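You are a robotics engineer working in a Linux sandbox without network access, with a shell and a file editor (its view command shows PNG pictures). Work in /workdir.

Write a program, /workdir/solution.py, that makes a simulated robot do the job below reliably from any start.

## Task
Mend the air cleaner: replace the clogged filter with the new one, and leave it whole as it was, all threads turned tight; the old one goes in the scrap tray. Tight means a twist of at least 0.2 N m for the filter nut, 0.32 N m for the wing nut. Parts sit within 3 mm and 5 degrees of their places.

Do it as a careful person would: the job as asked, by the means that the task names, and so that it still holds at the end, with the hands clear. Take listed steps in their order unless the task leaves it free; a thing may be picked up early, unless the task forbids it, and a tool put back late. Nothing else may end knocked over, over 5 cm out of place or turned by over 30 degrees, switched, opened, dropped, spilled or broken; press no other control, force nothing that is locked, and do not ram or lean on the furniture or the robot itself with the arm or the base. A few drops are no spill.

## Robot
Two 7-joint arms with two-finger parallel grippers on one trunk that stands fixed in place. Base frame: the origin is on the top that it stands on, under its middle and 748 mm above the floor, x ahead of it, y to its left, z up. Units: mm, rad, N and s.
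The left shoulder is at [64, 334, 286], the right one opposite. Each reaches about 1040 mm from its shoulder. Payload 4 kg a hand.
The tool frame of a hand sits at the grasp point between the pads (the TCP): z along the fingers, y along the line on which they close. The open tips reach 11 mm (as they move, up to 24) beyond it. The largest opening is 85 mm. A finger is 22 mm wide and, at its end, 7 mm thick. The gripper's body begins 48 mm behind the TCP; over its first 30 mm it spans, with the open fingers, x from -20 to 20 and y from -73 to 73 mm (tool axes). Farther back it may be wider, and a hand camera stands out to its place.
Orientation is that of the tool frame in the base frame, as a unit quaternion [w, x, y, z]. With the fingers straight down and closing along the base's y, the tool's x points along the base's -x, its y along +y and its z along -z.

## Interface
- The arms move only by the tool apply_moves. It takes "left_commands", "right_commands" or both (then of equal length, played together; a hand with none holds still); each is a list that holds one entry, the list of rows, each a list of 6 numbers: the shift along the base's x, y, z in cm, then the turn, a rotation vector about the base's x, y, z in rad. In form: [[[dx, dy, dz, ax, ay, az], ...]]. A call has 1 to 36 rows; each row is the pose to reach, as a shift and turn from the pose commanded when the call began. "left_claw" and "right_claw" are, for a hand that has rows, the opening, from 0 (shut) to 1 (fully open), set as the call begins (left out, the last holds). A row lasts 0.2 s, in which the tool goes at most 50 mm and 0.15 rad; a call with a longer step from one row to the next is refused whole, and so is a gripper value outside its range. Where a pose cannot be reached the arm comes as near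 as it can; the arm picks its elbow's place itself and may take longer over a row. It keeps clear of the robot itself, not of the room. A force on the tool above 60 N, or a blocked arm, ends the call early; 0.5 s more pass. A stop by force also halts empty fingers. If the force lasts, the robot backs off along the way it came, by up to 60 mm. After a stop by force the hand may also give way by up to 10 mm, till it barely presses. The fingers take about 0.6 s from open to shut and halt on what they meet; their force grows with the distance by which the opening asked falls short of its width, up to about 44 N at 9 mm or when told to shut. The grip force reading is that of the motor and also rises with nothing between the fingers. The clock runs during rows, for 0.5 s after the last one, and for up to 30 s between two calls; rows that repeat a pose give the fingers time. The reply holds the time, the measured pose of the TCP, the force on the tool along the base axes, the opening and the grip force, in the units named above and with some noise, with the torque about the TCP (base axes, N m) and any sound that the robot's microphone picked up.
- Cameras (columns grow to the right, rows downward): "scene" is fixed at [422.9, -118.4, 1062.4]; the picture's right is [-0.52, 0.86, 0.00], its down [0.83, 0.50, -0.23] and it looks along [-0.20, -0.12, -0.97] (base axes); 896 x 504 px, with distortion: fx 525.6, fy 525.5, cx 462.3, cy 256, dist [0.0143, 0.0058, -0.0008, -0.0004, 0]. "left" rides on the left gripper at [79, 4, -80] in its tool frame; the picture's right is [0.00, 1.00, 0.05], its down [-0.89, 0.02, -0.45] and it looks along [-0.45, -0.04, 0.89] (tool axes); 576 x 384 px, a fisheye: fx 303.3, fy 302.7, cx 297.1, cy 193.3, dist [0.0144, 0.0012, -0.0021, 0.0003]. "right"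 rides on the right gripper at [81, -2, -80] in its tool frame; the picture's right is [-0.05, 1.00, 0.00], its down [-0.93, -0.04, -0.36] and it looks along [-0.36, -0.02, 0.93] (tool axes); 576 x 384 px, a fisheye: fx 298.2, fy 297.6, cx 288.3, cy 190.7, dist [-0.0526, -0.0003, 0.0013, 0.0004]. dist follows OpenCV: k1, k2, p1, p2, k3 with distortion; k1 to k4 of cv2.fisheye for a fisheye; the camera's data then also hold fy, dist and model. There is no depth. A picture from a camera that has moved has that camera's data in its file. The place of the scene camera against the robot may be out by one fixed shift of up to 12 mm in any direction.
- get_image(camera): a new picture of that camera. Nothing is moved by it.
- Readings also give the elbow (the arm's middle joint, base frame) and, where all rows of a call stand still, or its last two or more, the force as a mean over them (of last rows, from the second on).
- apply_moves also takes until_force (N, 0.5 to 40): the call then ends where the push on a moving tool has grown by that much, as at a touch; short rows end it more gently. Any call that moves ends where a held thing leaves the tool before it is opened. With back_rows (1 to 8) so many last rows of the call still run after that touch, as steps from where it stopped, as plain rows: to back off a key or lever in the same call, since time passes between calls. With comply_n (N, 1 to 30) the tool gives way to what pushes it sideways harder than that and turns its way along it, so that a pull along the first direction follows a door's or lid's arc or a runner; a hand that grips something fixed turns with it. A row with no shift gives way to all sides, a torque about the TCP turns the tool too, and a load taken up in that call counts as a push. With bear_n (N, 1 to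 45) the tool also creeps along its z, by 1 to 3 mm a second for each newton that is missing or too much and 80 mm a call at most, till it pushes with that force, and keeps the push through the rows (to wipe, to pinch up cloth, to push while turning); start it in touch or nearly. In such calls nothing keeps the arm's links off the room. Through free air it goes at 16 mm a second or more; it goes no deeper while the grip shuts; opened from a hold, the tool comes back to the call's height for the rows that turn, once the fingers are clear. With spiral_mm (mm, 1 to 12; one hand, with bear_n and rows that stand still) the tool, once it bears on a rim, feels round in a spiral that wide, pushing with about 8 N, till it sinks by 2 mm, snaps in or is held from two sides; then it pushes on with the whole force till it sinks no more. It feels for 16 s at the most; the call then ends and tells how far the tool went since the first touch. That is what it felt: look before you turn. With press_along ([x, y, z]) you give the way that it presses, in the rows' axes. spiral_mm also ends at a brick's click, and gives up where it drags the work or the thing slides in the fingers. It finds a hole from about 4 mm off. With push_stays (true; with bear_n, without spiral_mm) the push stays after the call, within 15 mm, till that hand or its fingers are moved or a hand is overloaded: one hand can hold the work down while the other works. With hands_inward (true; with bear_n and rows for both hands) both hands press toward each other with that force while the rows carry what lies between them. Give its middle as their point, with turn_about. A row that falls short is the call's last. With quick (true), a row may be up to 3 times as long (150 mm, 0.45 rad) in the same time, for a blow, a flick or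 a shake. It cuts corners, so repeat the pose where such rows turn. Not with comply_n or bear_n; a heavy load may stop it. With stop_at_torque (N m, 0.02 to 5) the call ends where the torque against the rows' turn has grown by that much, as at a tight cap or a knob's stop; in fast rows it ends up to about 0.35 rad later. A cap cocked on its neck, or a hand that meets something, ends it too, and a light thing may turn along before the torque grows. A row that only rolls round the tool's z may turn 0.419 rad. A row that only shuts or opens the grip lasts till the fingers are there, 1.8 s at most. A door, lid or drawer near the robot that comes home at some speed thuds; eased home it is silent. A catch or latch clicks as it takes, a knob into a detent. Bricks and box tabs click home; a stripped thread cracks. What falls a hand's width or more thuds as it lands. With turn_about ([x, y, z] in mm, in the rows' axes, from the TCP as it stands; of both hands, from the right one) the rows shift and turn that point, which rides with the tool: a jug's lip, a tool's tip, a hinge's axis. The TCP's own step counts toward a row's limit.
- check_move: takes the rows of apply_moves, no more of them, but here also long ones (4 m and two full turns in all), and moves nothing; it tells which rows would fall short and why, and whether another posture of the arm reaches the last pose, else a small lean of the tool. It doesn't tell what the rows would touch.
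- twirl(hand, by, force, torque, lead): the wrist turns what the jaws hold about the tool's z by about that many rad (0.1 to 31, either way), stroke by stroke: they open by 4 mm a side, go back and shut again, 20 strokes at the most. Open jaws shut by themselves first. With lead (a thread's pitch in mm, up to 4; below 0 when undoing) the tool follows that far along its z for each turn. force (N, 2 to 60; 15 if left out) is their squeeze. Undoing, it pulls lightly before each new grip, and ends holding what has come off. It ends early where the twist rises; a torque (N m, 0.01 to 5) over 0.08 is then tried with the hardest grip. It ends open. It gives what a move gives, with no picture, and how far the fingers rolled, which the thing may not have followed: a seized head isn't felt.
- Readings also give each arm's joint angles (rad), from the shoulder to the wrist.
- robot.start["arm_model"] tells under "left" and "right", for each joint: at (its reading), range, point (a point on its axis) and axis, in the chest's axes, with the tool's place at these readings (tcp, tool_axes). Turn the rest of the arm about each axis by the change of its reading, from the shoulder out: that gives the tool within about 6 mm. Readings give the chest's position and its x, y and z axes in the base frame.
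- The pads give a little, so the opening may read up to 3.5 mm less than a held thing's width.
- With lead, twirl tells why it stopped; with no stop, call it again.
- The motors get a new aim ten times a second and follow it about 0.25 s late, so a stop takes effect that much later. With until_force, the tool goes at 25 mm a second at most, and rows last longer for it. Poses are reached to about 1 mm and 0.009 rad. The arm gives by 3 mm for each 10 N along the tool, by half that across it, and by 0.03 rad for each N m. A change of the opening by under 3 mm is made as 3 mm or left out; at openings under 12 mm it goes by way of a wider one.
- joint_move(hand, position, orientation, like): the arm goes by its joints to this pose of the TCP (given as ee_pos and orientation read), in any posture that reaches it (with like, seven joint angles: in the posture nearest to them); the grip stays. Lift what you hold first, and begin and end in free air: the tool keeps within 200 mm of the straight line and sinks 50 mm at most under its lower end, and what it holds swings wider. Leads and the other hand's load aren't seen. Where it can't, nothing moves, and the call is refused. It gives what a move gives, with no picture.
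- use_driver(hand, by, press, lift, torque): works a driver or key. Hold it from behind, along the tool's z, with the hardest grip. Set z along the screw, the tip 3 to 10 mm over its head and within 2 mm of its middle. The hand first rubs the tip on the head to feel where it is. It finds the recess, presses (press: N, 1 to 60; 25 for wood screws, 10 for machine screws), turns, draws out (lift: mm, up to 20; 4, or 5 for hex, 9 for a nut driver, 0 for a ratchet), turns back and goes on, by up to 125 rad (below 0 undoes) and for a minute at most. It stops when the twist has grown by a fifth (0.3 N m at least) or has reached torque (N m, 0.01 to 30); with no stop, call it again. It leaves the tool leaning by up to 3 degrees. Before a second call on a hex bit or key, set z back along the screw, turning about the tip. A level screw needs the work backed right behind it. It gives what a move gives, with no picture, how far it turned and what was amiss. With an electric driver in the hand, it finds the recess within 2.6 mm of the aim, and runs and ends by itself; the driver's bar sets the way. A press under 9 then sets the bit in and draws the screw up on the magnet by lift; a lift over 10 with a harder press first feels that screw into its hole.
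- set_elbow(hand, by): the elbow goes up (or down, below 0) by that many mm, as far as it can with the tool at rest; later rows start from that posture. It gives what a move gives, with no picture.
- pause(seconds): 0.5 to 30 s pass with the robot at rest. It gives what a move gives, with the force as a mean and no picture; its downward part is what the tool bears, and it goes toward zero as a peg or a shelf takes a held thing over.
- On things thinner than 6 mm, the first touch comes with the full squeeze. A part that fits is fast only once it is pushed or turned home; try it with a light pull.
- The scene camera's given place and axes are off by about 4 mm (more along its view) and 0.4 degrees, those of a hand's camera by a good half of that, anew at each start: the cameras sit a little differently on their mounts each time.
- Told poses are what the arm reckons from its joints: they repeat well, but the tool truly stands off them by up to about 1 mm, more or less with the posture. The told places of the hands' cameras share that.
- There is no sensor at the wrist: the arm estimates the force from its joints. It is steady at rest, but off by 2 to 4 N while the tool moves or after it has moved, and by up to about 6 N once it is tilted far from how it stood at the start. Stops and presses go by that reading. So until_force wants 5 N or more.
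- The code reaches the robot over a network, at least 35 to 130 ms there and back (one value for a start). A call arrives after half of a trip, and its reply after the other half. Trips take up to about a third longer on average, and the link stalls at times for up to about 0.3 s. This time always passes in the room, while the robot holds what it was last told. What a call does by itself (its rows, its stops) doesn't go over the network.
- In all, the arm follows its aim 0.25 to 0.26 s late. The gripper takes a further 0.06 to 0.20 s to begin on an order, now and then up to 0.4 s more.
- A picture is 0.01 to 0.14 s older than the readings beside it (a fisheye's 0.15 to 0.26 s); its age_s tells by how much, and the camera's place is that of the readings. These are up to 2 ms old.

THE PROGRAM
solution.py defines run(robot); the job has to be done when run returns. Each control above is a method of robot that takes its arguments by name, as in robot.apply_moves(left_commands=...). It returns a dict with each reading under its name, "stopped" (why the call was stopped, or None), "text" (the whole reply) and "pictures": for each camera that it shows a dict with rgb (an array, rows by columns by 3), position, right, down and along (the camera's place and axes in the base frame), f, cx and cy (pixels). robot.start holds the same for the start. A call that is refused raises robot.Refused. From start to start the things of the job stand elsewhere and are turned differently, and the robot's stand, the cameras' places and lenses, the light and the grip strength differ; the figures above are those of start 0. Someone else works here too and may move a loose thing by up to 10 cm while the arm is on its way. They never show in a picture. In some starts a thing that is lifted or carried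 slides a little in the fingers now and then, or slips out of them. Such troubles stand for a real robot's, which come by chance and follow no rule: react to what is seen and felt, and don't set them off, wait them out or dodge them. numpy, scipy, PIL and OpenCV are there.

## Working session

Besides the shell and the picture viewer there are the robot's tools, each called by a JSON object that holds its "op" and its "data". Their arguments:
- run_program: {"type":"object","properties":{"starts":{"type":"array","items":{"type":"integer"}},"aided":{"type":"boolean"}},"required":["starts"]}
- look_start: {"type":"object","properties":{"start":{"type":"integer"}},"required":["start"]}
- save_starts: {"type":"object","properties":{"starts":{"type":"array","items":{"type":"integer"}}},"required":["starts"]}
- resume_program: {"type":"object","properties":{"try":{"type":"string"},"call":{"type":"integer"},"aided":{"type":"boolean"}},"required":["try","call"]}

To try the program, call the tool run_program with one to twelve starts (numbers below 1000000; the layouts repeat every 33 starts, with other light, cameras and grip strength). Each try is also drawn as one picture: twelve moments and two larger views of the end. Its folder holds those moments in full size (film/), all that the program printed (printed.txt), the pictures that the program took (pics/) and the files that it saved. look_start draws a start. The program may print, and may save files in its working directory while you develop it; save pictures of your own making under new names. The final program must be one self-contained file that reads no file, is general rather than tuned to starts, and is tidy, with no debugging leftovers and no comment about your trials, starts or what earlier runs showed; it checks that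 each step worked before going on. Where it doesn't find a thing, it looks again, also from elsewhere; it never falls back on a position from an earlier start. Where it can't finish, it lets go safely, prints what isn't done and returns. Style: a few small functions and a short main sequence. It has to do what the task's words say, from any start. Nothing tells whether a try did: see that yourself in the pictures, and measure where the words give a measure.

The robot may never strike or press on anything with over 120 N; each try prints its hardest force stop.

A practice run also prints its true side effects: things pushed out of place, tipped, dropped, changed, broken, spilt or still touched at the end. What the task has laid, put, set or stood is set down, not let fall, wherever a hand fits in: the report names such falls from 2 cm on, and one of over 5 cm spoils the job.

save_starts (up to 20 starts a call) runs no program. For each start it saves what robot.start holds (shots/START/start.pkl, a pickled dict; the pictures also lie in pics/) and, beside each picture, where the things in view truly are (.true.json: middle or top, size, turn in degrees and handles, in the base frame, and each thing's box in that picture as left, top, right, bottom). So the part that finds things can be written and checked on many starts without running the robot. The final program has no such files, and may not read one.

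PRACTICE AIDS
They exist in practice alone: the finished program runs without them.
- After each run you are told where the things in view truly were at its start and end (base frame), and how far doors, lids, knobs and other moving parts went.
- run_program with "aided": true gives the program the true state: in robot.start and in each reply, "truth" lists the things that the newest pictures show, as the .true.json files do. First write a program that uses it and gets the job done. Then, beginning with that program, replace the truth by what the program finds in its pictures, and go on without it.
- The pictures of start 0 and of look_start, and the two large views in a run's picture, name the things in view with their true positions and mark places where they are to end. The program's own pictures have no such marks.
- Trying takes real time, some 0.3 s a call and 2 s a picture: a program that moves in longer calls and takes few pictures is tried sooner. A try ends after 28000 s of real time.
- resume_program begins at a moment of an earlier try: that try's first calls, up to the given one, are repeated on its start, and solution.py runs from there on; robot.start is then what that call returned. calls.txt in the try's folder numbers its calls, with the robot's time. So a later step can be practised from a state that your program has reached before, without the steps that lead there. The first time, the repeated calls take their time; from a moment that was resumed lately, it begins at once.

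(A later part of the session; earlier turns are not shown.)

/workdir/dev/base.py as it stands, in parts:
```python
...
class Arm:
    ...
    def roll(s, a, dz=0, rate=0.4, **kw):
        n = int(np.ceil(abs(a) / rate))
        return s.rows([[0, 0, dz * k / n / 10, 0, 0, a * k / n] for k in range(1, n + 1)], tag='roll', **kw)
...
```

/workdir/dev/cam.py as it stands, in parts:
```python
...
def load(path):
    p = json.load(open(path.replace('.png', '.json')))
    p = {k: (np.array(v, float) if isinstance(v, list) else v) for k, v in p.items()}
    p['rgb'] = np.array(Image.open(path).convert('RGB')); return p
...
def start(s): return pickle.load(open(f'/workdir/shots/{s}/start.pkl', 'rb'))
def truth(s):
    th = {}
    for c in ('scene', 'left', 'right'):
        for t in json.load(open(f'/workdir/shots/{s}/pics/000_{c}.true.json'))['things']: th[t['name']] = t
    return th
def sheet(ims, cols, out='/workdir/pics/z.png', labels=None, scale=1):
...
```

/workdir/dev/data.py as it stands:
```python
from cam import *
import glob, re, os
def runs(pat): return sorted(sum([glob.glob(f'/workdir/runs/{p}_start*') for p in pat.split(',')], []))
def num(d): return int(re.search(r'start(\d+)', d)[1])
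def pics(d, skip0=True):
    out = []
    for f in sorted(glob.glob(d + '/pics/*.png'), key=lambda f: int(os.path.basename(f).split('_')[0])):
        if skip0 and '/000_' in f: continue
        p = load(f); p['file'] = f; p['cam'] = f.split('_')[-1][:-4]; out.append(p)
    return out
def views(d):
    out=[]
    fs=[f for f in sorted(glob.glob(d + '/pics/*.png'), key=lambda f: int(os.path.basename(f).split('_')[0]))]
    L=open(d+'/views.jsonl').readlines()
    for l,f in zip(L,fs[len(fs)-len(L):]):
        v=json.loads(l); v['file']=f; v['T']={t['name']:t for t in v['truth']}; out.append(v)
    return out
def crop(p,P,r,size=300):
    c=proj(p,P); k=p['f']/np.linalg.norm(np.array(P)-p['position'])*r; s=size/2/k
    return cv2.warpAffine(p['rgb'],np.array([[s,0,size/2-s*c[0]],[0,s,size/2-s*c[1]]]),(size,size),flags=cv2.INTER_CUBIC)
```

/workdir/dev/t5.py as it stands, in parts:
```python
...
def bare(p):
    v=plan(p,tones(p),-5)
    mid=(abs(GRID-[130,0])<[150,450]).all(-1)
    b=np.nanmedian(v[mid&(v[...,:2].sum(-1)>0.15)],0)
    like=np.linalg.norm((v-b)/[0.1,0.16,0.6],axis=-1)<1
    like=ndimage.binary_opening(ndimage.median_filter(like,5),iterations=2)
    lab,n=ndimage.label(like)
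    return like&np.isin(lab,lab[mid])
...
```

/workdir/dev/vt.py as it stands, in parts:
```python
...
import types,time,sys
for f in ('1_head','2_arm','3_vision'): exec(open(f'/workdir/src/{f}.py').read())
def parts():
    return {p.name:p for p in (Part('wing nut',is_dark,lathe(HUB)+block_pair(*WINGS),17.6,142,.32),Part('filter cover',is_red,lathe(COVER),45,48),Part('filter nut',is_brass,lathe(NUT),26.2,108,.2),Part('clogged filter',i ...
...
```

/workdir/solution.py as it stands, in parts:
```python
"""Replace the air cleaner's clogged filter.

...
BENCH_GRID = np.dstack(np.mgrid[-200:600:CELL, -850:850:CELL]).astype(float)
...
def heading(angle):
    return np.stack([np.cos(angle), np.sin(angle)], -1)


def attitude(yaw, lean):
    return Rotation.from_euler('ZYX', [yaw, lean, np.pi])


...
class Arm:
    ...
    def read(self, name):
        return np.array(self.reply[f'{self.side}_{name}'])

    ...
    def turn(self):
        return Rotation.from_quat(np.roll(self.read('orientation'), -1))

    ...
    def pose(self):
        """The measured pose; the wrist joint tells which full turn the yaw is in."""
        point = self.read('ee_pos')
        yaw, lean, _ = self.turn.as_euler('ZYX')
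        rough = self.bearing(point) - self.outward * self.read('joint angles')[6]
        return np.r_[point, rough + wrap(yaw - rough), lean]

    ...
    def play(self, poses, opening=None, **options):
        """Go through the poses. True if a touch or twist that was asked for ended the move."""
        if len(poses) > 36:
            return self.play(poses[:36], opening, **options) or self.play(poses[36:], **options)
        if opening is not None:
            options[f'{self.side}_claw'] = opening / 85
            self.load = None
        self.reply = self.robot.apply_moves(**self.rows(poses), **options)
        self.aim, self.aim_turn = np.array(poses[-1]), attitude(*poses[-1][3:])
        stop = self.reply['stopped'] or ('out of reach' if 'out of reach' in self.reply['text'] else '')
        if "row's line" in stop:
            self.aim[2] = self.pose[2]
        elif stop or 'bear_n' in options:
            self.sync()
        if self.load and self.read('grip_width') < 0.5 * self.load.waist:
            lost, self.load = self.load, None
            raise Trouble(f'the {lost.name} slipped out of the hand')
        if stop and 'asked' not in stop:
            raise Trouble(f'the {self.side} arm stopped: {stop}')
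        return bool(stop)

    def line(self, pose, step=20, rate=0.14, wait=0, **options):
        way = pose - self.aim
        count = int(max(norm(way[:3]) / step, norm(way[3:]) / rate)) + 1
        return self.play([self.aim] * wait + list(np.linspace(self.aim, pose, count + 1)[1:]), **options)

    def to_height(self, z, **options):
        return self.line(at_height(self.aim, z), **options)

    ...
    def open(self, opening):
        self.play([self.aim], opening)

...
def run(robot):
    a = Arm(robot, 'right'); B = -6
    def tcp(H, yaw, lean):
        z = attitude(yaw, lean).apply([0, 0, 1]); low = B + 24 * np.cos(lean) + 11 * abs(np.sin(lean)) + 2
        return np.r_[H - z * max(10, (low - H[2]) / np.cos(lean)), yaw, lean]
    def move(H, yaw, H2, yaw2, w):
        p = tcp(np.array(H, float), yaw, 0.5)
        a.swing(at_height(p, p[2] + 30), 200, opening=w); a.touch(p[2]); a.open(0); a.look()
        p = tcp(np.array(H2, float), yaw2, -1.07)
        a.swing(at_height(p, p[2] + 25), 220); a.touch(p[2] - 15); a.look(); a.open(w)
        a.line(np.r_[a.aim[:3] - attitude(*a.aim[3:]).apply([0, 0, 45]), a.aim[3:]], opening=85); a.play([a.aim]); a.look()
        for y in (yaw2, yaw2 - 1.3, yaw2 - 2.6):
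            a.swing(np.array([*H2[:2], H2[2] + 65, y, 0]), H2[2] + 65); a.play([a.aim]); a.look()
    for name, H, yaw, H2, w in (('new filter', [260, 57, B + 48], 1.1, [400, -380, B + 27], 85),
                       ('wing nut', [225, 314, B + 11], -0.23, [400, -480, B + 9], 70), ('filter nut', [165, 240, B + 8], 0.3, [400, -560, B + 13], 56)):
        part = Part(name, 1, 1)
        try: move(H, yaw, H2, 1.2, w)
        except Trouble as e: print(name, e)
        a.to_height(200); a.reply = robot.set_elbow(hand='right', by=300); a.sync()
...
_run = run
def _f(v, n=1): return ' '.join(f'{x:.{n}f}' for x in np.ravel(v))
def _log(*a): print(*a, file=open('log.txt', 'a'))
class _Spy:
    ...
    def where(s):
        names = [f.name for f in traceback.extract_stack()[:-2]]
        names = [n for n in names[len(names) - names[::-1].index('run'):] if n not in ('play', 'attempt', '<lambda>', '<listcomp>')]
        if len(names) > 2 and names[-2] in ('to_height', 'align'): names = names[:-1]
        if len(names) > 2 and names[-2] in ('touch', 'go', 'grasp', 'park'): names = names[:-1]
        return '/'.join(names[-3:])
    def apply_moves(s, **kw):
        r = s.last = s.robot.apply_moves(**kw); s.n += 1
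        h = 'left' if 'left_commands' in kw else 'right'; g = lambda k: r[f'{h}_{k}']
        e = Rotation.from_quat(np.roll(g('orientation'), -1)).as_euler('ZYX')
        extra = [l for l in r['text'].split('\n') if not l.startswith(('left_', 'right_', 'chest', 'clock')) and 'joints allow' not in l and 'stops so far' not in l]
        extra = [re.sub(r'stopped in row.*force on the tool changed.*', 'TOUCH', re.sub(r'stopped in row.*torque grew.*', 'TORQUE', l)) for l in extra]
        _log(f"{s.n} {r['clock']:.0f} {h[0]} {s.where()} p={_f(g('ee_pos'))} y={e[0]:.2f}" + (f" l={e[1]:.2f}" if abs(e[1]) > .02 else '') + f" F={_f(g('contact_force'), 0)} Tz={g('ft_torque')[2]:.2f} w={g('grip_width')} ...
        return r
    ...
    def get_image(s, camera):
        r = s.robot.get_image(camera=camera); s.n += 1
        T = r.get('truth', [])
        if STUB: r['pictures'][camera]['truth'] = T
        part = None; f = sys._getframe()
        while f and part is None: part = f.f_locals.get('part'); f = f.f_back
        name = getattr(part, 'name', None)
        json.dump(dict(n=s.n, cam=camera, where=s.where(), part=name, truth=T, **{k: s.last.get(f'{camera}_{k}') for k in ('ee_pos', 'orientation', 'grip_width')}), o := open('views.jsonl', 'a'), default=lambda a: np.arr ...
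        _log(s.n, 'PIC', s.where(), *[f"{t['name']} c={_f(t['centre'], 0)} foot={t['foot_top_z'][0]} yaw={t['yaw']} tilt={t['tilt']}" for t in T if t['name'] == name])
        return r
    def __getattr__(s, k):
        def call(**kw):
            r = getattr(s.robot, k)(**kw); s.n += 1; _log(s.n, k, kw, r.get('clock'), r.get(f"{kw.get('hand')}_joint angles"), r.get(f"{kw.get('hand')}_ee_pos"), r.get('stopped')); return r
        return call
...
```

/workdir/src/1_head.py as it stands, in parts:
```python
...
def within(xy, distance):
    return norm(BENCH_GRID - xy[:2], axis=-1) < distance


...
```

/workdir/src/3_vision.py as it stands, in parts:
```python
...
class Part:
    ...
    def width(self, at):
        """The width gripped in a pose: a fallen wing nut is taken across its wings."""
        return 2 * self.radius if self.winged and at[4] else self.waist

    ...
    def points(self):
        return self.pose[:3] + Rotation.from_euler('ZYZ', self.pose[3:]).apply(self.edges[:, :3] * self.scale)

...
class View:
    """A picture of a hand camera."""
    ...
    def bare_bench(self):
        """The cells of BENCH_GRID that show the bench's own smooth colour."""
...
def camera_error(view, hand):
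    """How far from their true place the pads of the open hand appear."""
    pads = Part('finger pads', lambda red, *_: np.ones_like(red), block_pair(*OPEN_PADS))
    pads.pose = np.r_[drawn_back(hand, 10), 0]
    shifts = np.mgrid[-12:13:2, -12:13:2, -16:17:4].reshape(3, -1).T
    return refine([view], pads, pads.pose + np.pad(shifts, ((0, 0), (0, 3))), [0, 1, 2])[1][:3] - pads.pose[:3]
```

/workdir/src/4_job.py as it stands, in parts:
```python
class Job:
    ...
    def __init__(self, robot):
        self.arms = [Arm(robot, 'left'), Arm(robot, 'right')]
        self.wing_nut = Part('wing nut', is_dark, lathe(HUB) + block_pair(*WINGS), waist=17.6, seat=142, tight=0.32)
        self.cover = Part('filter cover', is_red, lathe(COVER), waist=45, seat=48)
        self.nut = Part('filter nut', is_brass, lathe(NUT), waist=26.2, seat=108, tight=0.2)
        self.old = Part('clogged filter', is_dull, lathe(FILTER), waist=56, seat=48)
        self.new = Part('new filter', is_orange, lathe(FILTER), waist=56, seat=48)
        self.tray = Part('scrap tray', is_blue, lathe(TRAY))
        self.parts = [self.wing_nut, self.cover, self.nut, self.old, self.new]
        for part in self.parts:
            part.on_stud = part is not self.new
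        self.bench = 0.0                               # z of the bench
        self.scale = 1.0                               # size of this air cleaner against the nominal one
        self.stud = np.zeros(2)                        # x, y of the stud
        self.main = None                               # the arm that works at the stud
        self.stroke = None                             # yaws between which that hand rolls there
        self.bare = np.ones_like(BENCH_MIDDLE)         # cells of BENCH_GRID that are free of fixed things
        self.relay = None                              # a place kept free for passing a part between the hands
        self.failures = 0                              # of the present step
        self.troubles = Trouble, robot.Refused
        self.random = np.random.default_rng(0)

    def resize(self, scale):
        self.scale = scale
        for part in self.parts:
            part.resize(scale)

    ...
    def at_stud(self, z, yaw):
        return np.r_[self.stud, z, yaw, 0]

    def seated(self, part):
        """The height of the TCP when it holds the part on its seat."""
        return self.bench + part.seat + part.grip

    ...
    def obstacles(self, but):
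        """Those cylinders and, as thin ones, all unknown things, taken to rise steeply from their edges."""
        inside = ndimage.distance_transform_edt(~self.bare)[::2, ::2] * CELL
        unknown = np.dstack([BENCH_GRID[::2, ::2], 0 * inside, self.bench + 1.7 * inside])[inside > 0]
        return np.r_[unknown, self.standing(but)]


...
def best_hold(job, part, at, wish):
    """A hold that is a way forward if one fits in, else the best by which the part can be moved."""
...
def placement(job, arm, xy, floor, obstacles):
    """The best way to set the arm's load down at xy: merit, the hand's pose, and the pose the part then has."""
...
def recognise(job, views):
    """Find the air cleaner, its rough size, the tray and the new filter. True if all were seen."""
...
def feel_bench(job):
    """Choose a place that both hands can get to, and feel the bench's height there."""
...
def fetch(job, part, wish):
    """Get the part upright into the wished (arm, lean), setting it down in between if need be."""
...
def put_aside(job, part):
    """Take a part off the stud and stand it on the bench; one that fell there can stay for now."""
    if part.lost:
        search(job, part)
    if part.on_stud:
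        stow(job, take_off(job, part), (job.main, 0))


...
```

```bash
cd /workdir && cat > src/9_debug.py <<'E'
import sys, json, time, traceback, builtins, pickle
_run = run
def _f(v, n=1): return ' '.join(f'{x:.{n}f}' for x in np.ravel(v))
def _log(*a): builtins.print(*a, file=open('log.txt', 'a'))
def print(*a):
    _log('!!', *a); builtins.print(_S.n, ' '.join(map(str, a))[:130])
class _Spy:
    def __init__(s, robot):
        s.robot, s.start, s.Refused, s.n, s.last, s.T = robot, robot.start, robot.Refused, 0, robot.start, {}
    def where(s):
        names = [f.name for f in traceback.extract_stack()[:-2]]
        names = [n for n in names[len(names) - names[::-1].index('run'):] if n not in ('play', 'attempt', '<lambda>', '<listcomp>', '<genexpr>', 'line', 'to_height', 'go', 'fetch')]
        return '/'.join(names[-3:])
    def apply_moves(s, **kw):
        r = s.last = s.robot.apply_moves(**kw); s.n += 1
        h = 'left' if 'left_commands' in kw else 'right'; g = lambda k: r[f'{h}_{k}']
        e = Rotation.from_quat(np.roll(g('orientation'), -1)).as_euler('ZYX')
        extra = [l for l in r['text'].split('\n') if not l.startswith(('left_', 'right_', 'chest', 'clock')) and 'joints allow' not in l and 'stops so far' not in l]
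        extra = [re.sub(r'stopped in row.*force on the tool changed.*', 'TOUCH', re.sub(r'stopped in row.*torque grew.*', 'TORQUE', l)) for l in extra]
        _log(f"{s.n} {r['clock']:.0f} {h[0]} {s.where()} p={_f(g('ee_pos'))} y={e[0]:.2f}" + (f" l={e[1]:.2f}" if abs(e[1]) > .02 else '') + f" F={_f(g('contact_force'), 0)} Tz={g('ft_torque')[2]:.2f} w={g('grip_width')}" + (f" q={_f(g('joint angles'))}" if s.where().endswith('travel') or extra[:1] not in ([], ['TOUCH'], ['TORQUE']) else ''), *extra)
        return r
    def check_move(s, **kw):
        r = s.robot.check_move(**kw); s.n += 1
        if 'every row' not in r['text']: _log(s.n, 'check', s.where(), re.sub(r'(, \d+)+', '..', r['text'])[:150])
        return r
    def get_image(s, camera):
        r = s.robot.get_image(camera=camera); s.n += 1
        T = r.get('truth', []); s.T.update({t['name']: t for t in T})
        part = None; f = sys._getframe()
        while f and part is None: part = f.f_locals.get('part'); f = f.f_back
        name = getattr(part, 'name', None)
        json.dump(dict(n=s.n, cam=camera, where=s.where(), part=name, truth=T, **{k: s.last.get(f'{camera}_{k}') for k in ('ee_pos', 'orientation', 'grip_width')}), o := open('views.jsonl', 'a'), default=lambda a: np.array(a).tolist()); o.write('\n'); o.close()
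        return r
    def __getattr__(s, k):
        def call(**kw):
            r = getattr(s.robot, k)(**kw); s.n += 1; _log(s.n, k, kw, r.get('clock'), r.get(f"{kw.get('hand')}_joint angles"), r.get(f"{kw.get('hand')}_ee_pos"), r.get('stopped')); return r
        return call
_fit, _attempt = fit, attempt
def fit(views, part, *a):
    t0 = time.process_time(); sc, po = _fit(views, part, *a); t = _S.T.get(part.name)
    _log(_S.n, f'FIT {part.name} x{len(views)} {sc:.2f} at {_f(po[:3], 0)} yaw={np.degrees(po[3]):.0f} tilt={np.degrees(po[4]):.0f} {time.process_time() - t0:.0f}s', f"| err={_f(po[:3] - t['centre'])} yaw={t['yaw']} tilt={t['tilt']}" if t else '')
    return sc, po
def attempt(job, step, *parts):
    state = dict(job={k: getattr(job, k) for k in ('bench', 'scale', 'stud', 'stroke', 'relay')}, bare=np.packbits(job.bare), main=job.main and job.arms.index(job.main), arms=[(np.median(a.camera_errors, 0) if a.camera_errors else None, a.parked) for a in job.arms], parts=[(p.pose, p.on_stud, p.lost) for p in job.parts + [job.tray]])
    pickle.dump(state, open(f'state_{_S.n}.pkl', 'wb'))
    _log('==', _S.n, step.__name__, *[p.name for p in parts], f'bench={job.bench:.1f} scale={job.scale:.3f} stud={_f(job.stud)}', _f(job.stroke or 0, 2))
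    return _attempt(job, step, *parts)
def _restore(robot, blob):
    import zlib, base64
    state = pickle.loads(zlib.decompress(base64.b64decode(blob))); job = Job(robot); job.__dict__.update(state['job']); job.resize(job.scale)
    job.bare = np.unpackbits(state['bare'])[:job.bare.size].reshape(job.bare.shape) > 0; job.main = job.arms[state['main']]
    for a, (e, a.parked) in zip(job.arms, state['arms']): a.camera_errors = [e] * 3
    for p, (p.pose, p.on_stud, p.lost) in zip(job.parts + [job.tray], state['parts']): pass
    return job
def run(robot):
    global _S
    _S = _Spy(robot)
    try: _run(_S); builtins.print('END cpu', round(time.process_time()))
    except Exception as e:
        _log(traceback.format_exc()); builtins.print('FAIL', repr(e)[:200])
E
cat > dev/build.py <<'E'
import sys,zlib,base64
mode=sys.argv[1]
fs=['1_head','2_arm','3_vision','4_job']+(['9_debug'] if mode!='final' else [])
s='\n\n\n'.join(open(f'/workdir/src/{f}.py').read().strip('\n') for f in fs)+'\n'
if mode=='exp':  # build.py exp STATE.pkl < body
    blob=base64.b64encode(zlib.compress(open(sys.argv[2],'rb').read())).decode()
    s+=f'def _run(robot):\n    job = _restore(robot, "{blob}")\n'+''.join('    '+l for l in sys.stdin)
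open('/workdir/solution.py','w').write(s); compile(s,'s','exec'); print(len(s.split('\n')),'lines')
E
python dev/build.py debug; python -m pyflakes solution.py 2>&1 | head
cat > dev/plan.py <<'E'
from data import *
import sys,types,time
for f in ('1_head','2_arm','3_vision','4_job'): exec(open(f'/workdir/src/{f}.py').read())
ims=[];lab=[];seen=set(); out=[]
def set_down(job,arm,pose,landing):
    arm.load.pose=landing; draw(arm.load,pose); arm.load=None
def grab(job,part,hold):
    a=hold.arm; a.load=part; a.hold=hold; part.on_stud=False; a.cargo=attitude(*hold.pose[3:]).inv().apply(part.points()-hold.pose[:3]); a.reply=dict(a.reply); a.reply[a.side+'_grip_width']=part.width(part.pose); return a
def take_off(job,part):
    part.pose=np.r_[job.stud,job.bench+part.seat+part.height/2,np.pi/2,0,0]; return grab(job,part,Hold(0,job.main,job.at_stud(job.seated(part),0),0))
def pick(job,part,wish):
    if part.on_stud: return take_off(job,part)
    h=best_hold(job,part,part.pose,wish); draw(part,h.pose); out.append(f'{part.name[:3]}:{h.arm.side[0]}{h.pose[4]:.1f}/{h.merit:.0f}'); return grab(job,part,h)
COL={'wing nut':(255,0,255),'filter cover':(255,0,0),'filter nut':(255,255,0),'clogged filter':(120,70,30),'new filter':(255,130,0),'scrap tray':(0,0,200)}
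def draw(part,pose):
    px=lambda xy:tuple(((np.array(xy)-BENCH_GRID[0,0])/5*1.6)[::-1].astype(int).tolist())
    cv2.circle(im,px(pose[:2]),int(part.radius/5*1.6),COL[part.name],-1)
    if len(pose)==5: cv2.line(im,px(pose[:2]),px(pose[:2]+80*heading(pose[3])),(255,255,255))
def setup(d):
    L=num(d)%33; T=truth(L); W=[]
    for p,y in zip([p for p in pics(d)[:6] if p['cam']!='scene'][:4],(420,420,130,130)):
        w=View(p); w.eye-=camera_error(w,np.array([300,y*(1 if p['cam']=='left' else -1),399.3,0,0])); W.append(w)
    job=Job(types.SimpleNamespace(start=start(L),Refused=KeyError)); ok=recognise(job,W)
    job.bare=np.sum([w.bare_bench() for w in W],0)>=2; job.bare|=within(job.new.pose,50)|within(job.tray.pose,100)
    job.main=min(job.arms,key=lambda a:abs(norm(job.stud-a.foot)-470)); job.main.feel_top=lambda *a:T['new filter']['foot_top_z'][0]
    return job,ok,T
go=lambda *a,**k:None
if __name__=='__main__':
  for d in runs(sys.argv[1]):
    L=num(d)%33
    if L in seen: continue
    seen.add(L); t0=time.time(); job,ok,T=setup(d); m=job.main; out=[]
    im=cv2.resize(np.dstack([job.bare*90]*3).astype(np.uint8),None,fx=1.6,fy=1.6)
    out+=[ok,(job.stud-T['filter cover']['centre'][:2]).round(),(job.new.pose[:2]-T['new filter']['centre'][:2]).round(),job.new.pose[4],round(job.scale-T['filter cover']['size'][2]/94,2)]
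    draw(job.tray,job.tray.pose); draw(job.cover,job.stud)
    try:
        feel_bench(job)
        for part in job.parts[:3]: put_aside(job,part)
        h=best_hold(job,job.old,np.r_[job.tray.pose[:2],job.bench+34,0,0,0],(m,0)); out.append(f'tray:{h.arm.side[0]}{h.pose[4]:.1f}/{h.merit:.0f}')
        fetch(job,job.old,(h.arm,h.end_lean)); set_down(job,h.arm,*placement(job,h.arm,job.tray.pose[:2],job.bench+4,job.obstacles(job.old))[1:])
        fetch(job,job.new,(m,0))
    except Trouble as e: out.append(e)
    print(L,m.side[0],*out,round(time.time()-t0))
    ims.append(im[::-1,::-1].copy()); lab.append(f'L{L} {m.side}')
  sheet(ims,4,labels=lab,scale=0.6)
E
cd dev && python plan.py 011,012,013
```

```text
1084 lines
python3.13: No module named pyflakes
0 l True [4. 2.] [3. 5.] 0.0 -0.03 tray:l0.0/76 new:r0.2/83 new:l0.0/85 13
5 r True [1. 3.] [-1.  4.] 0.0 0.0 tray:r0.0/73 new:l0.2/82 new:r0.0/76 13
11 l True [1. 1.] [2. 1.] 0.0 -0.01 tray:r0.0/82 clo:r0.0/78 new:l0.0/82 14
16 r True [ 1. -4.] [ 1. -1.] 0.0 -0.0 tray:l0.0/83 clo:l0.0/76 new:r0.0/85 12
22 l True [3. 2.] [2. 4.] 0.0 0.0 tray:l-0.4/73 clo:l-0.4/76 new:r0.0/85 new:l0.0/84 10
27 r True [1. 2.] [-0.  2.] 0.0 0.03 tray:l0.0/83 clo:l0.0/85 new:l0.4/81 new:r0.0/83 16
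1 l True [4. 1.] [ 5. -3.] 0.0 0.0 tray:r0.2/73 clo:r0.2/83 new:r0.0/84 new:l0.0/85 8
2 l True [2. 1.] [ 2. -1.] 0.0 -0.01 tray:l0.0/81 new:l0.0/76 8
3 r True [1. 2.] [4. 5.] 0.0 -0.07 tray:l0.0/76 clo:l0.0/82 new:r0.0/75 12
4 r True [1. 1.] [1. 1.] 0.0 -0.02 tray:l0.0/81 clo:l0.0/85 new:r0.0/84 12
9 l True [ 2. -2.] [-1.  3.] 0.0 0.0 tray:l0.0/74 new:r0.0/85 new:l0.0/85 10
12 l True [4. 3.] [3. 8.] 0.0 0.0 tray:l0.0/68 new:l0.0/85 9
18 r True [ 3. -1.] [ 2. -1.] 0.0 -0.04 tray:l0.2/71 clo:l0.2/83 new:r0.0/85 7
23 r True [0. 1.] [0. 1.] 0.0 -0.02 tray:r0.0/80 new:l0.2/83 new:r0.0/85 10
7 r True [ 2. -0.] [1. 2.] 0.0 -0.03 tray:r0.0/76 new:r0.0/85 8
13 r True [2. 2.] [0. 1.] 0.0 -0.03 tray:l0.2/72 clo:l0.2/83 new:l0.0/85 new:r0.0/85 9
17 r True [3. 1.] [2. 0.] 0.0 0.03 tray:l0.0/83 clo:l0.0/82 new:r-0.2/83 new:r0.0/75 10
21 r True [1. 1.] [0. 1.] 0.0 -0.01 tray:r-0.2/73 clo:r-0.2/83 new:l-0.4/81 new:r0.0/85 12
30 l True [3. 4.] [5. 0.] 0.0 -0.04 tray:l-0.2/-31 clo:l-0.2/73 new:r0.0/85 new:l0.0/85 9
31 r True [5. 1.] [4. 0.] 0.0 -0.02 tray:r0.0/78 new:r0.0/85 13
```

View /workdir/pics/z.png

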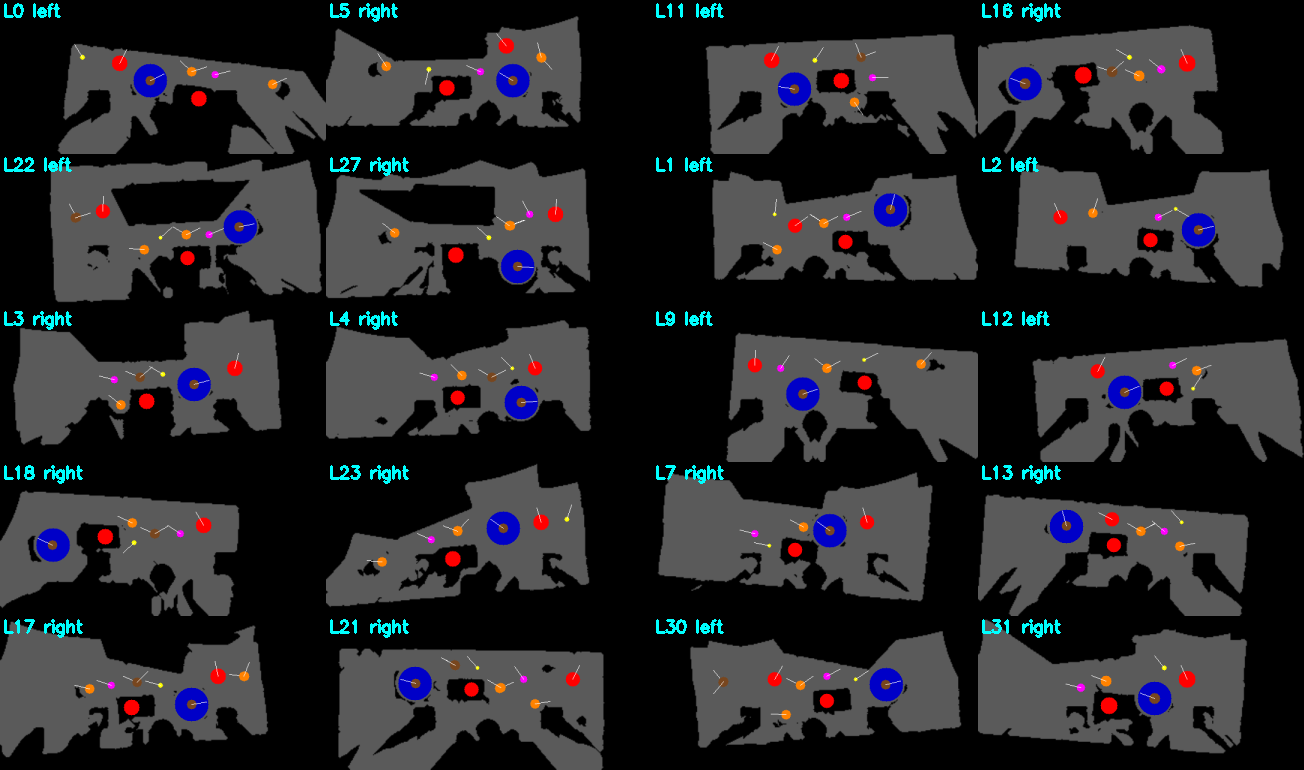

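View /workdir/shots/30/pics/000_scene.png

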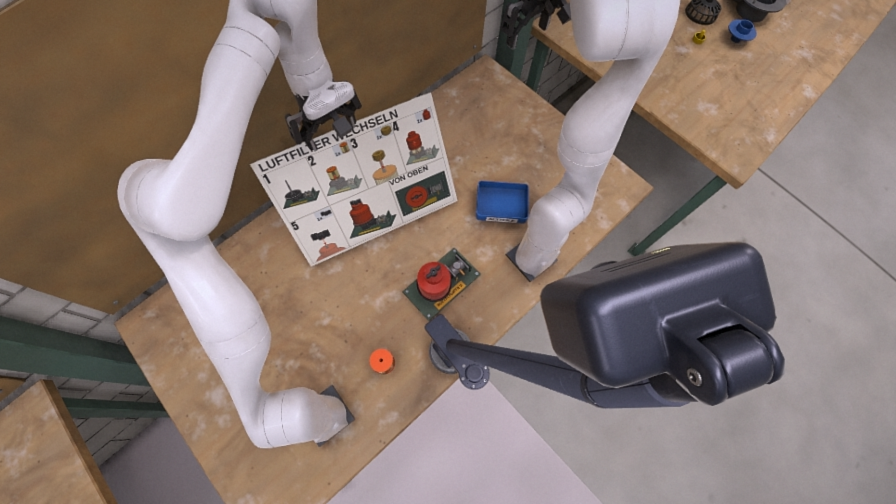

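{"op": "run_program", "data": {"starts": [106,112,116,120,129,130], "aided": true}}

```text
start 106: the program ran to its end; ended at 841 s after 420 calls; force stops 0; side effects: none; picture: runs/018_start106/film.png
truly, at the start (base frame, mm): new filter middle [260.0, 57.0, 23.0], turned 34.0 degrees; filter cover middle [139.0, 106.0, 86.0], turned -95.0 degrees; wing nut middle [139.0, 106.0, 141.0], turned 8.0 degrees; cleaner scrap top [242.0, -79.0, -2.0], turned -95.0 degrees; leaflet middle [477.0, 154.0, 125.0], turned -97.0 degrees; scrap tray middle [242.0, -79.0, 12.0], turned -95.0 degrees
truly, at the end (base frame, mm): new filter middle [139.0, 106.0, 70.0], turned 47.0 degrees; filter cover middle [139.0, 107.0, 86.0], turned -99.0 degrees; wing nut middle [139.0, 106.0, 141.0], turned -53.0 degrees; clogged filter middle [240.0, -76.0, 27.0], turned -117.0 degrees; cleaner scrap top [242.0, -79.0, -2.0], turned -95.0 degrees
END cpu 16

start 112: the program ran to its end; ended at 982 s after 482 calls; force stops 0; side effects: none; picture: runs/018_start112/film.png
truly, at the start (base frame, mm): new filter middle [160.0, -202.0, 25.0], turned 81.0 degrees; filter cover middle [165.0, 140.0, 89.0], turned 86.0 degrees; wing nut middle [165.0, 140.0, 145.0], turned 122.0 degrees; cleaner scrap top [262.0, 389.0, 1.0], turned 61.0 degrees; scrap tray middle [262.0, 389.0, 15.0], turned 61.0 degrees
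truly, at the end (base frame, mm): new filter middle [166.0, 141.0, 72.0], turned 114.0 degrees; filter cover middle [166.0, 140.0, 89.0], turned 86.0 degrees; filter nut middle [165.0, 140.0, 109.0], turned -139.0 degrees; wing nut middle [165.0, 140.0, 144.0], turned -145.0 degrees; clogged filter middle [260.0, 391.0, 30.0], turned 150.0 degrees
END cpu 22

start 116: the program ran to its end; ended at 963 s after 560 calls; force stops 0; side effects: none; picture: runs/018_start116/film.png
truly, at the start (base frame, mm): new filter middle [220.0, 385.0, 28.0], turned 139.0 degrees; filter cover middle [121.0, 164.0, 91.0], turned -85.0 degrees; wing nut middle [121.0, 164.0, 147.0], turned -85.0 degrees; cleaner scrap top [139.0, -148.0, 3.0], turned -83.0 degrees; leaflet middle [428.0, 75.0, 122.0], turned -102.0 degrees; scrap tray middle [139.0, -148.0, 16.0], turned -83.0 degrees
truly, at the end (base frame, mm): new filter middle [121.0, 164.0, 75.0], turned -51.0 degrees; filter cover middle [285.0, -285.0, 45.0], turned -149.0 degrees; filter nut middle [121.0, 164.0, 119.0], turned -158.0 degrees; wing nut middle [240.0, 0.0, 9.0], turned 60.0 degrees; clogged filter middle [137.0, -149.0, 32.0], turned -133.0 degrees
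268 put_on: the right arm has no way to where it has to go
328 put_on: the filter nut is not down on its seat
392 put_on: the filter nut is not down on its seat
418 put_on: the right arm has no way to where it has to go
466 put_on: the filter nut is not down on its seat
508 put_on: the right arm has no way to where it has to go
558 put_on: the filter nut is not down on its seat
560 Not done: put on the filter nut
560 Not done: put on the filter cover
560 Not done: put on the wing nut
END cpu 31

start 120: the program ran to its end; ended at 1179 s after 616 calls; force stops 0; side effects: none; picture: runs/018_start120/film.png
truly, at the start (base frame, mm): new filter middle [144.0, -246.0, 24.0], turned -70.0 degrees; filter cover middle [216.0, 90.0, 85.0], turned 89.0 degrees; wing nut middle [216.0, 90.0, 139.0], turned 89.0 degrees; cleaner scrap top [250.0, 388.0, -1.0], turned 93.0 degrees
truly, at the end (base frame, mm): new filter middle [216.0, 90.0, 69.0], turned -109.0 degrees; filter cover middle [215.0, 90.0, 85.0], turned 85.0 degrees; filter nut middle [216.0, 90.0, 105.0], turned -131.0 degrees; wing nut middle [216.0, 90.0, 139.0], turned 35.0 degrees; clogged filter middle [247.0, 388.0, 27.0], turned 162.0 degrees; cleaner scrap top [250.0, 388.0, -1.0], turned 93.0 degrees
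264 put_on: the left arm has no way to where it has to go
440 put_on: the wing nut slipped out of the hand
498 put_on: the fingers did not get the wing nut
END cpu 39

start 129: the program ran to its end; ended at 1283 s after 677 calls; force stops 0; side effects: none; picture: runs/018_start129/film.png
truly, at the start (base frame, mm): new filter middle [80.0, 150.0, 21.0], turned 84.0 degrees; filter cover middle [155.0, -66.0, 84.0], turned -85.0 degrees; wing nut middle [155.0, -66.0, 140.0], turned -85.0 degrees; cleaner scrap top [239.0, -375.0, -5.0], turned -132.0 degrees; leaflet middle [470.0, -79.0, 134.0], turned -101.0 degrees; scrap tray middle [239.0, -375.0, 9.0], turned -132.0 degrees
truly, at the end (base frame, mm): filter cover middle [155.0, -65.0, 84.0], turned -79.0 degrees; wing nut middle [155.0, -66.0, 140.0], turned 3.0 degrees; clogged filter middle [237.0, -376.0, 25.0], turned -41.0 degrees; cleaner scrap top [239.0, -375.0, -5.0], turned -132.0 degrees
182 put_aside: the filter nut slipped out of the hand
307 put_on: the filter nut slipped out of the hand
433 put_on: the left arm has no way to where it has to go
452 put_on: the filter cover slipped out of the hand
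533 put_on: the fingers did not get the wing nut
END cpu 46

start 130: the program ran to its end; ended at 1041 s after 523 calls; force stops 0; side effects: none; picture: runs/018_start130/film.png
truly, at the start (base frame, mm): new filter middle [257.0, 183.0, 25.0], turned 119.0 degrees; filter cover middle [126.0, 166.0, 96.0], turned -95.0 degrees; wing nut middle [126.0, 166.0, 159.0], turned 79.0 degrees; cleaner scrap top [165.0, -73.0, -3.0], turned -81.0 degrees; leaflet middle [467.0, 256.0, 124.0], turned -84.0 degrees; scrap tray middle [165.0, -73.0, 10.0], turned -81.0 degrees
truly, at the end (base frame, mm): new filter middle [125.0, 166.0, 77.0], turned 14.0 degrees; filter cover middle [125.0, 167.0, 96.0], turned -101.0 degrees; filter nut middle [126.0, 166.0, 118.0], turned -13.0 degrees; wing nut middle [126.0, 166.0, 157.0], turned -14.0 degrees; clogged filter middle [163.0, -71.0, 29.0], turned -101.0 degrees
END cpu 23
```

```bash
cd /workdir/runs; awk '$1>=255 && $1<=329 || /^==/' 018_start116/log.txt | cut -c1-190 | sed 's/put_on\///' | grep -v "^2[7-9][0-9] [0-9]"
```

```text
== 0 survey bench=0.0 scale=1.000 stud=0.0 0.0 0.00
== 20 feel_bench bench=0.0 scale=1.000 stud=121.8 165.2 0.00
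== 25 measure_cleaner bench=-1.3 scale=1.000 stud=121.8 165.2 0.00
== 39 put_aside wing nut bench=-1.3 scale=0.974 stud=121.6 163.6 -0.24 2.90
== 103 put_aside filter cover bench=-1.3 scale=0.974 stud=121.4 163.8 -0.24 2.90
== 118 put_aside filter nut bench=-1.3 scale=0.974 stud=121.4 163.8 -0.24 2.90
== 180 scrap clogged filter bench=-1.3 scale=0.974 stud=121.4 163.9 -0.24 2.90
== 233 put_on new filter bench=-1.3 scale=0.974 stud=121.4 163.9 -0.24 2.90
255 515 r approach/look_closely/look p=285.4 -419.4 106.4 y=-0.38 F=2 0 -0 Tz=0.12 w=85.2
256 FIT new filter x1 0.84 at 286 -419 28 yaw=0 tilt=0 0s | err=1.0 0.6 -0.0 yaw=-64.0 tilt=0
257 517 r pick/align p=285.4 -419.5 106.4 y=-0.38 F=2 0 -0 Tz=0.11 w=81.2
258 517 r pick/align p=285.4 -419.5 106.4 y=-0.38 F=2 0 -0 Tz=0.12 w=81.2
259 520 r pick/touch p=285.8 -419.6 60.8 y=-0.38 F=2 0 1 Tz=0.05 w=81.2
260 522 r pick/grasp p=285.7 -419.3 60.8 y=-0.38 F=2 0 1 Tz=0.00 w=52.8
261 check lower_onto_stud/travel/count_reachable right hand would fall short: row 20.. (row 20: joint 1 at its end (1 is at the shoulder); short by 9.0 mm and 0.017 rad; another posture of t
262 check lower_onto_stud/travel/count_reachable right hand would fall short: row 23.. (row 23: joint 1 at its end (1 is at the shoulder); short by 25.0 mm and 0.0 rad; another posture of th
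263 check lower_onto_stud/travel/count_reachable right hand would fall short: row 17.. (row 17: joint 1 at its end (1 is at the shoulder); short by 26.0 mm and 0.0 rad; another posture of th
264 check lower_onto_stud/travel/count_reachable right hand would fall short: row 20.. (row 20: joint 1 at its end (1 is at the shoulder); short by 8.0 mm and 0.105 rad; another posture of t
265 check lower_onto_stud/travel/count_reachable right hand would fall short: row 22.. (row 22: joint 1 at its end (1 is at the shoulder); short by 11.0 mm and 0.035 rad; another posture of 
266 check lower_onto_stud/travel/count_reachable right hand would fall short: row 24.. (row 24: joint 1 at its end (1 is at the shoulder); short by 12.0 mm and 0.0 rad; another posture of th
267 check lower_onto_stud/travel/count_reachable right hand would fall short: row 18.. (row 18: joint 1 at its end (1 is at the shoulder); short by 12.0 mm and 0.0 rad; another posture of th
268 check lower_onto_stud/travel/count_reachable right hand would fall short: row 22.. (row 22: joint 1 at its end (1 is at the shoulder); short by 12.0 mm and 0.0 rad; another posture of th
275 FIT new filter x1 0.80 at 285 -435 28 yaw=0 tilt=0 0s | err=-0.4 0.0 -0.0 yaw=-147.0 tilt=0
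277 joint_move {'hand': 'right', 'position': [258.91518984661263, -580.6646110807947, 380.0], 'orientation': [5.5136483084885744e-17, 0.9004471023526769, -0.43496553411123023, -2.66339574544
281 FIT new filter x1 0.86 at 286 -434 28 yaw=0 tilt=0 0s | err=0.5 1.1 -0.0 yaw=-147.0 tilt=0
== 298 put_on filter nut bench=-1.3 scale=0.974 stud=121.4 163.9 -0.24 2.90
300 585 r pick/approach/travel p=209.8 285.5 69.9 y=1.33 F=3 1 -0 Tz=0.09 w=85.2 q=1.2 1.0 -0.3 1.0 0.3 1.1 -0.2
301 586 r approach/look_closely/look p=209.6 285.0 69.5 y=1.33 F=3 1 -1 Tz=0.10 w=85.2
302 FIT filter nut x1 0.81 at 210 285 7 yaw=0 tilt=0 0s | err=-0.6 0.4 -0.5 yaw=-85.0 tilt=0
303 587 r pick/align p=209.7 285.1 69.6 y=1.33 F=3 1 -1 Tz=0.08 w=56.4
304 588 r pick/align p=210.9 285.3 69.5 y=1.34 F=3 1 -1 Tz=0.04 w=56.4
305 591 r pick/touch p=210.9 285.1 24.4 y=1.34 F=1 1 -1 Tz=0.09 w=56.4
306 592 r pick/grasp p=210.9 285.1 24.5 y=1.34 F=1 1 -1 Tz=0.08 w=25.6
307 check lower_onto_stud/travel/count_reachable right hand would fall short: row 16.. (row 16: the arm would meet the other arm; short by 8.0 mm and 0.07 rad; another posture of the arm rea
308 check lower_onto_stud/travel/count_reachable right hand would fall short: row 10.. (row 10: the arm would meet the other arm; short by 30.0 mm and 0.0 rad; another posture of the arm rea
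310 598 r lower_onto_stud/travel p=122.4 163.6 184.6 y=2.91 F=1 -0 -2 Tz=-0.01 w=25.6 q=1.0 0.7 -0.8 1.5 0.5 1.2 1.0
311 599 r lower_onto_stud/align p=122.4 163.6 184.4 y=2.90 F=1 -0 -1 Tz=-0.02 w=25.6
312 600 r lower_onto_stud/align p=121.1 164.2 184.3 y=2.90 F=2 0 -2 Tz=-0.02 w=25.6
313 603 r lower_onto_stud/touch p=121.4 164.1 138.2 y=2.90 F=0 0 1 Tz=0.18 w=25.6 TOUCH
314 608 r start_thread p=121.8 163.7 137.7 y=-0.24 F=1 -3 4 Tz=0.14 w=25.6
315 609 r start_thread/load_is_free p=121.7 163.7 137.7 y=-0.24 F=1 -2 -3 Tz=0.03 w=25.6
316 613 r screw_down/regrasp p=121.2 164.1 128.1 y=2.90 F=1 1 0 Tz=0.09 w=56.4
317 615 r screw_down/regrasp/grasp p=120.9 163.9 128.1 y=2.90 F=1 1 0 Tz=0.09 w=25.2
318 618 r screw_down p=121.9 164.0 127.4 y=0.23 F=2 0 -1 Tz=-0.27 w=25.2 TORQUE
319 619 r screw_down/tighten p=121.9 164.0 127.4 y=0.22 F=2 0 -2 Tz=0.50 w=25.2
320 621 r screw_down/tighten p=121.9 164.0 127.4 y=0.17 F=2 0 -2 Tz=0.51 w=25.2
321 622 r screw_down/tighten p=121.9 164.0 127.4 y=0.14 F=2 1 -1 Tz=0.55 w=25.2
322 623 r release p=121.9 163.9 127.3 y=0.13 F=1 1 -2 Tz=0.15 w=56.0
323 624 r release p=121.9 163.4 172.4 y=0.13 F=2 1 -3 Tz=0.06 w=56.0
324 626 r align p=121.9 163.5 172.1 y=0.13 F=2 1 -3 Tz=0.05 w=13.6
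325 626 r align p=121.2 164.7 172.2 y=0.11 F=2 1 -2 Tz=0.00 w=13.6
326 627 r feel_top p=121.3 164.6 158.6 y=0.11 F=2 1 0 Tz=0.09 w=13.6
327 629 r feel_top/touch p=121.3 164.4 151.0 y=0.11 F=1 1 0 Tz=0.11 w=13.6 TOUCH
328 630 r feel_top p=121.4 164.4 181.4 y=0.11 F=0 1 -2 Tz=-0.03 w=13.6
== 558 withdraw bench=-1.3 scale=0.974 stud=121.5 163.9 -0.24 2.90
```

```bash
cd /workdir/runs && for s in 106 112 120 129 130; do echo $s; grep -h "tighten\|TORQUE\|put_on/feel_top/touch\|lower_onto_stud p" 018_start$s/log.txt | awk '/TORQUE/{printf "\n  %s STOP %s %s:",$1,$8,$12; next} /tighten/{sub("Tz=","",$12); printf " %s",$12; next} /feel_top/{printf " [top %s]",$7; next} {printf "\n  SPIRAL %s",$0}' | cut -c1-260; echo; done
```

```text
106
 [top 122.6]
  255 STOP y=1.67 Tz=0.05: 0.10 0.10 0.10 0.16 0.13 0.11 0.24 0.09 0.07 0.04 0.11 0.12 0.05 -0.01 0.01 0.05 0.05 0.12 0.11 0.10 0.13 0.10 0.03 0.09 0.04 0.01 -0.03 -0.06
  319 STOP y=2.16 Tz=0.32: 0.31 0.44 -0.15 0.61 0.46 0.45 [top 138.4] [top 155.5]
  400 STOP y=-0.07 Tz=0.14: 0.13 0.35 0.35 0.68 0.17
  408 STOP y=2.60 Tz=-0.57: 0.16 0.91 0.76 [top 174.9]

112
 [top 124.9]
  291 STOP y=1.35 Tz=0.15: 0.12 0.10 0.12 0.18 0.11 0.11 0.07 0.22 0.20 0.14 0.09 0.13 0.06 0.09 0.08 0.12 0.10 0.11 0.16 0.16 0.15 0.05 0.06 0.07 0.07 0.11 0.22 0.06
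  322 STOP y=0.61 Tz=0.06: 0.02 0.04 0.13 0.07 0.05 0.10 0.07 0.14 0.12 0.02 0.13 0.15 0.12 0.14 0.03 0.13 0.19 0.07 0.14 0.12 0.00 0.05
  371 STOP y=1.66 Tz=-0.13: 0.12 0.16 0.08 0.52 0.61 0.44 [top 140.5] [top 157.9]
  458 STOP y=0.83 Tz=-0.06: 0.06 0.15 -0.05 0.17 0.45 0.27 0.28 0.27 0.34 0.36 0.48 0.44 0.50 0.51 0.68 [top 177.6]

120
 [top 121.5]
  354 STOP y=1.97 Tz=0.07: 0.08 -0.02 -0.01 0.02 0.00 -0.03 -0.04 0.00 0.08 0.07 0.07 0.08 0.07 0.16 0.15 0.06 0.09 0.04 0.03 0.02 -0.10 -0.02 0.02 -0.02 0.01 0.04 0.07 -0.01
  388 STOP y=1.09 Tz=0.03: 0.44 0.59 0.49 [top 136.6] [top 153.4]
  466 STOP y=1.82 Tz=-0.03: 0.03 -0.02 0.02 0.07 0.03 0.02 0.09 0.05 0.06 0.10 0.00 0.01 0.05 0.11 0.09 0.04 0.14 0.13 0.09 0.04 0.00 0.04 0.16 0.15 0.11 0.10 0.09 0.09
  547 STOP y=-0.23 Tz=0.01: 0.06 0.15 0.07 0.11
  584 STOP y=1.15 Tz=-0.18: 0.10 0.27 0.22 0.35 0.30 0.37 0.04 0.11 0.10 -0.15 -0.07 -0.07 -0.21 0.01 0.09 0.15 0.43 0.33 0.29 0.44 0.56 0.56 0.76 [top 172.3]

129
 [top 121.0]
  342 STOP y=-2.46 Tz=-0.02: -0.06 -0.04 0.03 -0.03 -0.02 0.05 0.04 0.07 0.15 0.10 0.08
  356 STOP y=-2.33 Tz=-0.03: -0.02 -0.13 -0.11 0.04 -0.02 0.15 -0.03 0.09 -0.08 0.05 0.01 0.11 0.08 -0.11 0.00
  395 STOP y=-0.71 Tz=-0.31: 0.06 0.18 0.00 -0.04 0.11 0.21 0.06 0.07 0.67 0.27 0.40 [top 136.6] [top 154.2]
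  501 STOP y=-0.54 Tz=0.09: 0.04 0.06 0.08 0.06 0.15 0.06 0.04 0.03 -0.03 0.04 0.11 0.10 0.19 0.21 0.03 0.01 -0.03 0.09 0.10 0.17 0.07 0.04 0.07 0.05 0.03 0.05 0.04 0.15
  579 STOP y=-1.75 Tz=-0.09: -0.10 0.04 0.12 0.14 0.08 0.10 0.10 0.10 0.11 0.01 0.05 0.01 0.20 0.04 0.16 0.13 0.26 0.16 0.20 0.30 0.37 0.27 0.15 0.09 0.24 0.27 0.25 0.06
  640 STOP y=-2.48 Tz=-0.37: -0.06 0.23 0.24 -0.17 0.21 0.09 0.27 -0.02 0.02 0.05 0.35
  654 STOP y=0.21 Tz=-0.14: 0.47 0.30 0.13 0.77 0.35 0.09 0.51 0.69 0.22 0.33 0.11 0.26 1.00 1.02 [top 174.0]

130
 [top 133.9]
  258 STOP y=1.92 Tz=-0.33: -0.08 -0.14 -0.03 -0.02 0.09 0.05 -0.06 -0.13 -0.03 -0.06 -0.05 -0.03 0.09 0.15 0.13 0.13 0.10 0.21 0.10 0.17 0.32 0.19 0.19 0.30 0.19 0.25 0.17 0.16
  295 STOP y=2.53 Tz=-0.11: -0.12 -0.07 -0.09 0.01 -0.06 -0.07 -0.01 -0.14 -0.04 -0.08 -0.14 -0.13 -0.17 -0.10 0.01 -0.05 -0.22 -0.19 -0.26 -0.32 -0.21 -0.29 -0.08 -0.04 -0.11 -0.08 0.01 -0.07
  329 STOP y=2.15 Tz=-0.16: -0.07 -0.08 -0.11 -0.17 -0.07 0.00 -0.03 -0.18 -0.01 0.00 -0.01 -0.19 -0.07 -0.08 -0.15 -0.18 -0.17 -0.12 -0.26 -0.12 -0.14 -0.20 -0.12 -0.06 -0.20 -0.05 -0.11 -0.17
  381 STOP y=0.49 Tz=-0.42: 0.18 -0.06 0.37 0.25 0.49 0.61 [top 151.3] [top 170.7]
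  434 STOP y=1.27 Tz=-0.17: -0.17 -0.14 -0.13 -0.03 -0.11 -0.19 -0.13 -0.06 0.08 -0.02 -0.04 -0.02 0.00 0.01 -0.02 -0.04 -0.05 0.11 0.00 0.05 0.00 0.03 0.12 0.02 0.10 0.12 0.17 0.32
  492 STOP y=0.08 Tz=-0.23: -0.37 -0.12 -0.09 0.08 0.41 0.39 0.14 0.45 0.52
  504 STOP y=2.88 Tz=-0.56: 0.10 0.46 0.00 0.64 0.60 0.04 0.61 0.30 0.33 1.01 [top 192.5]
```

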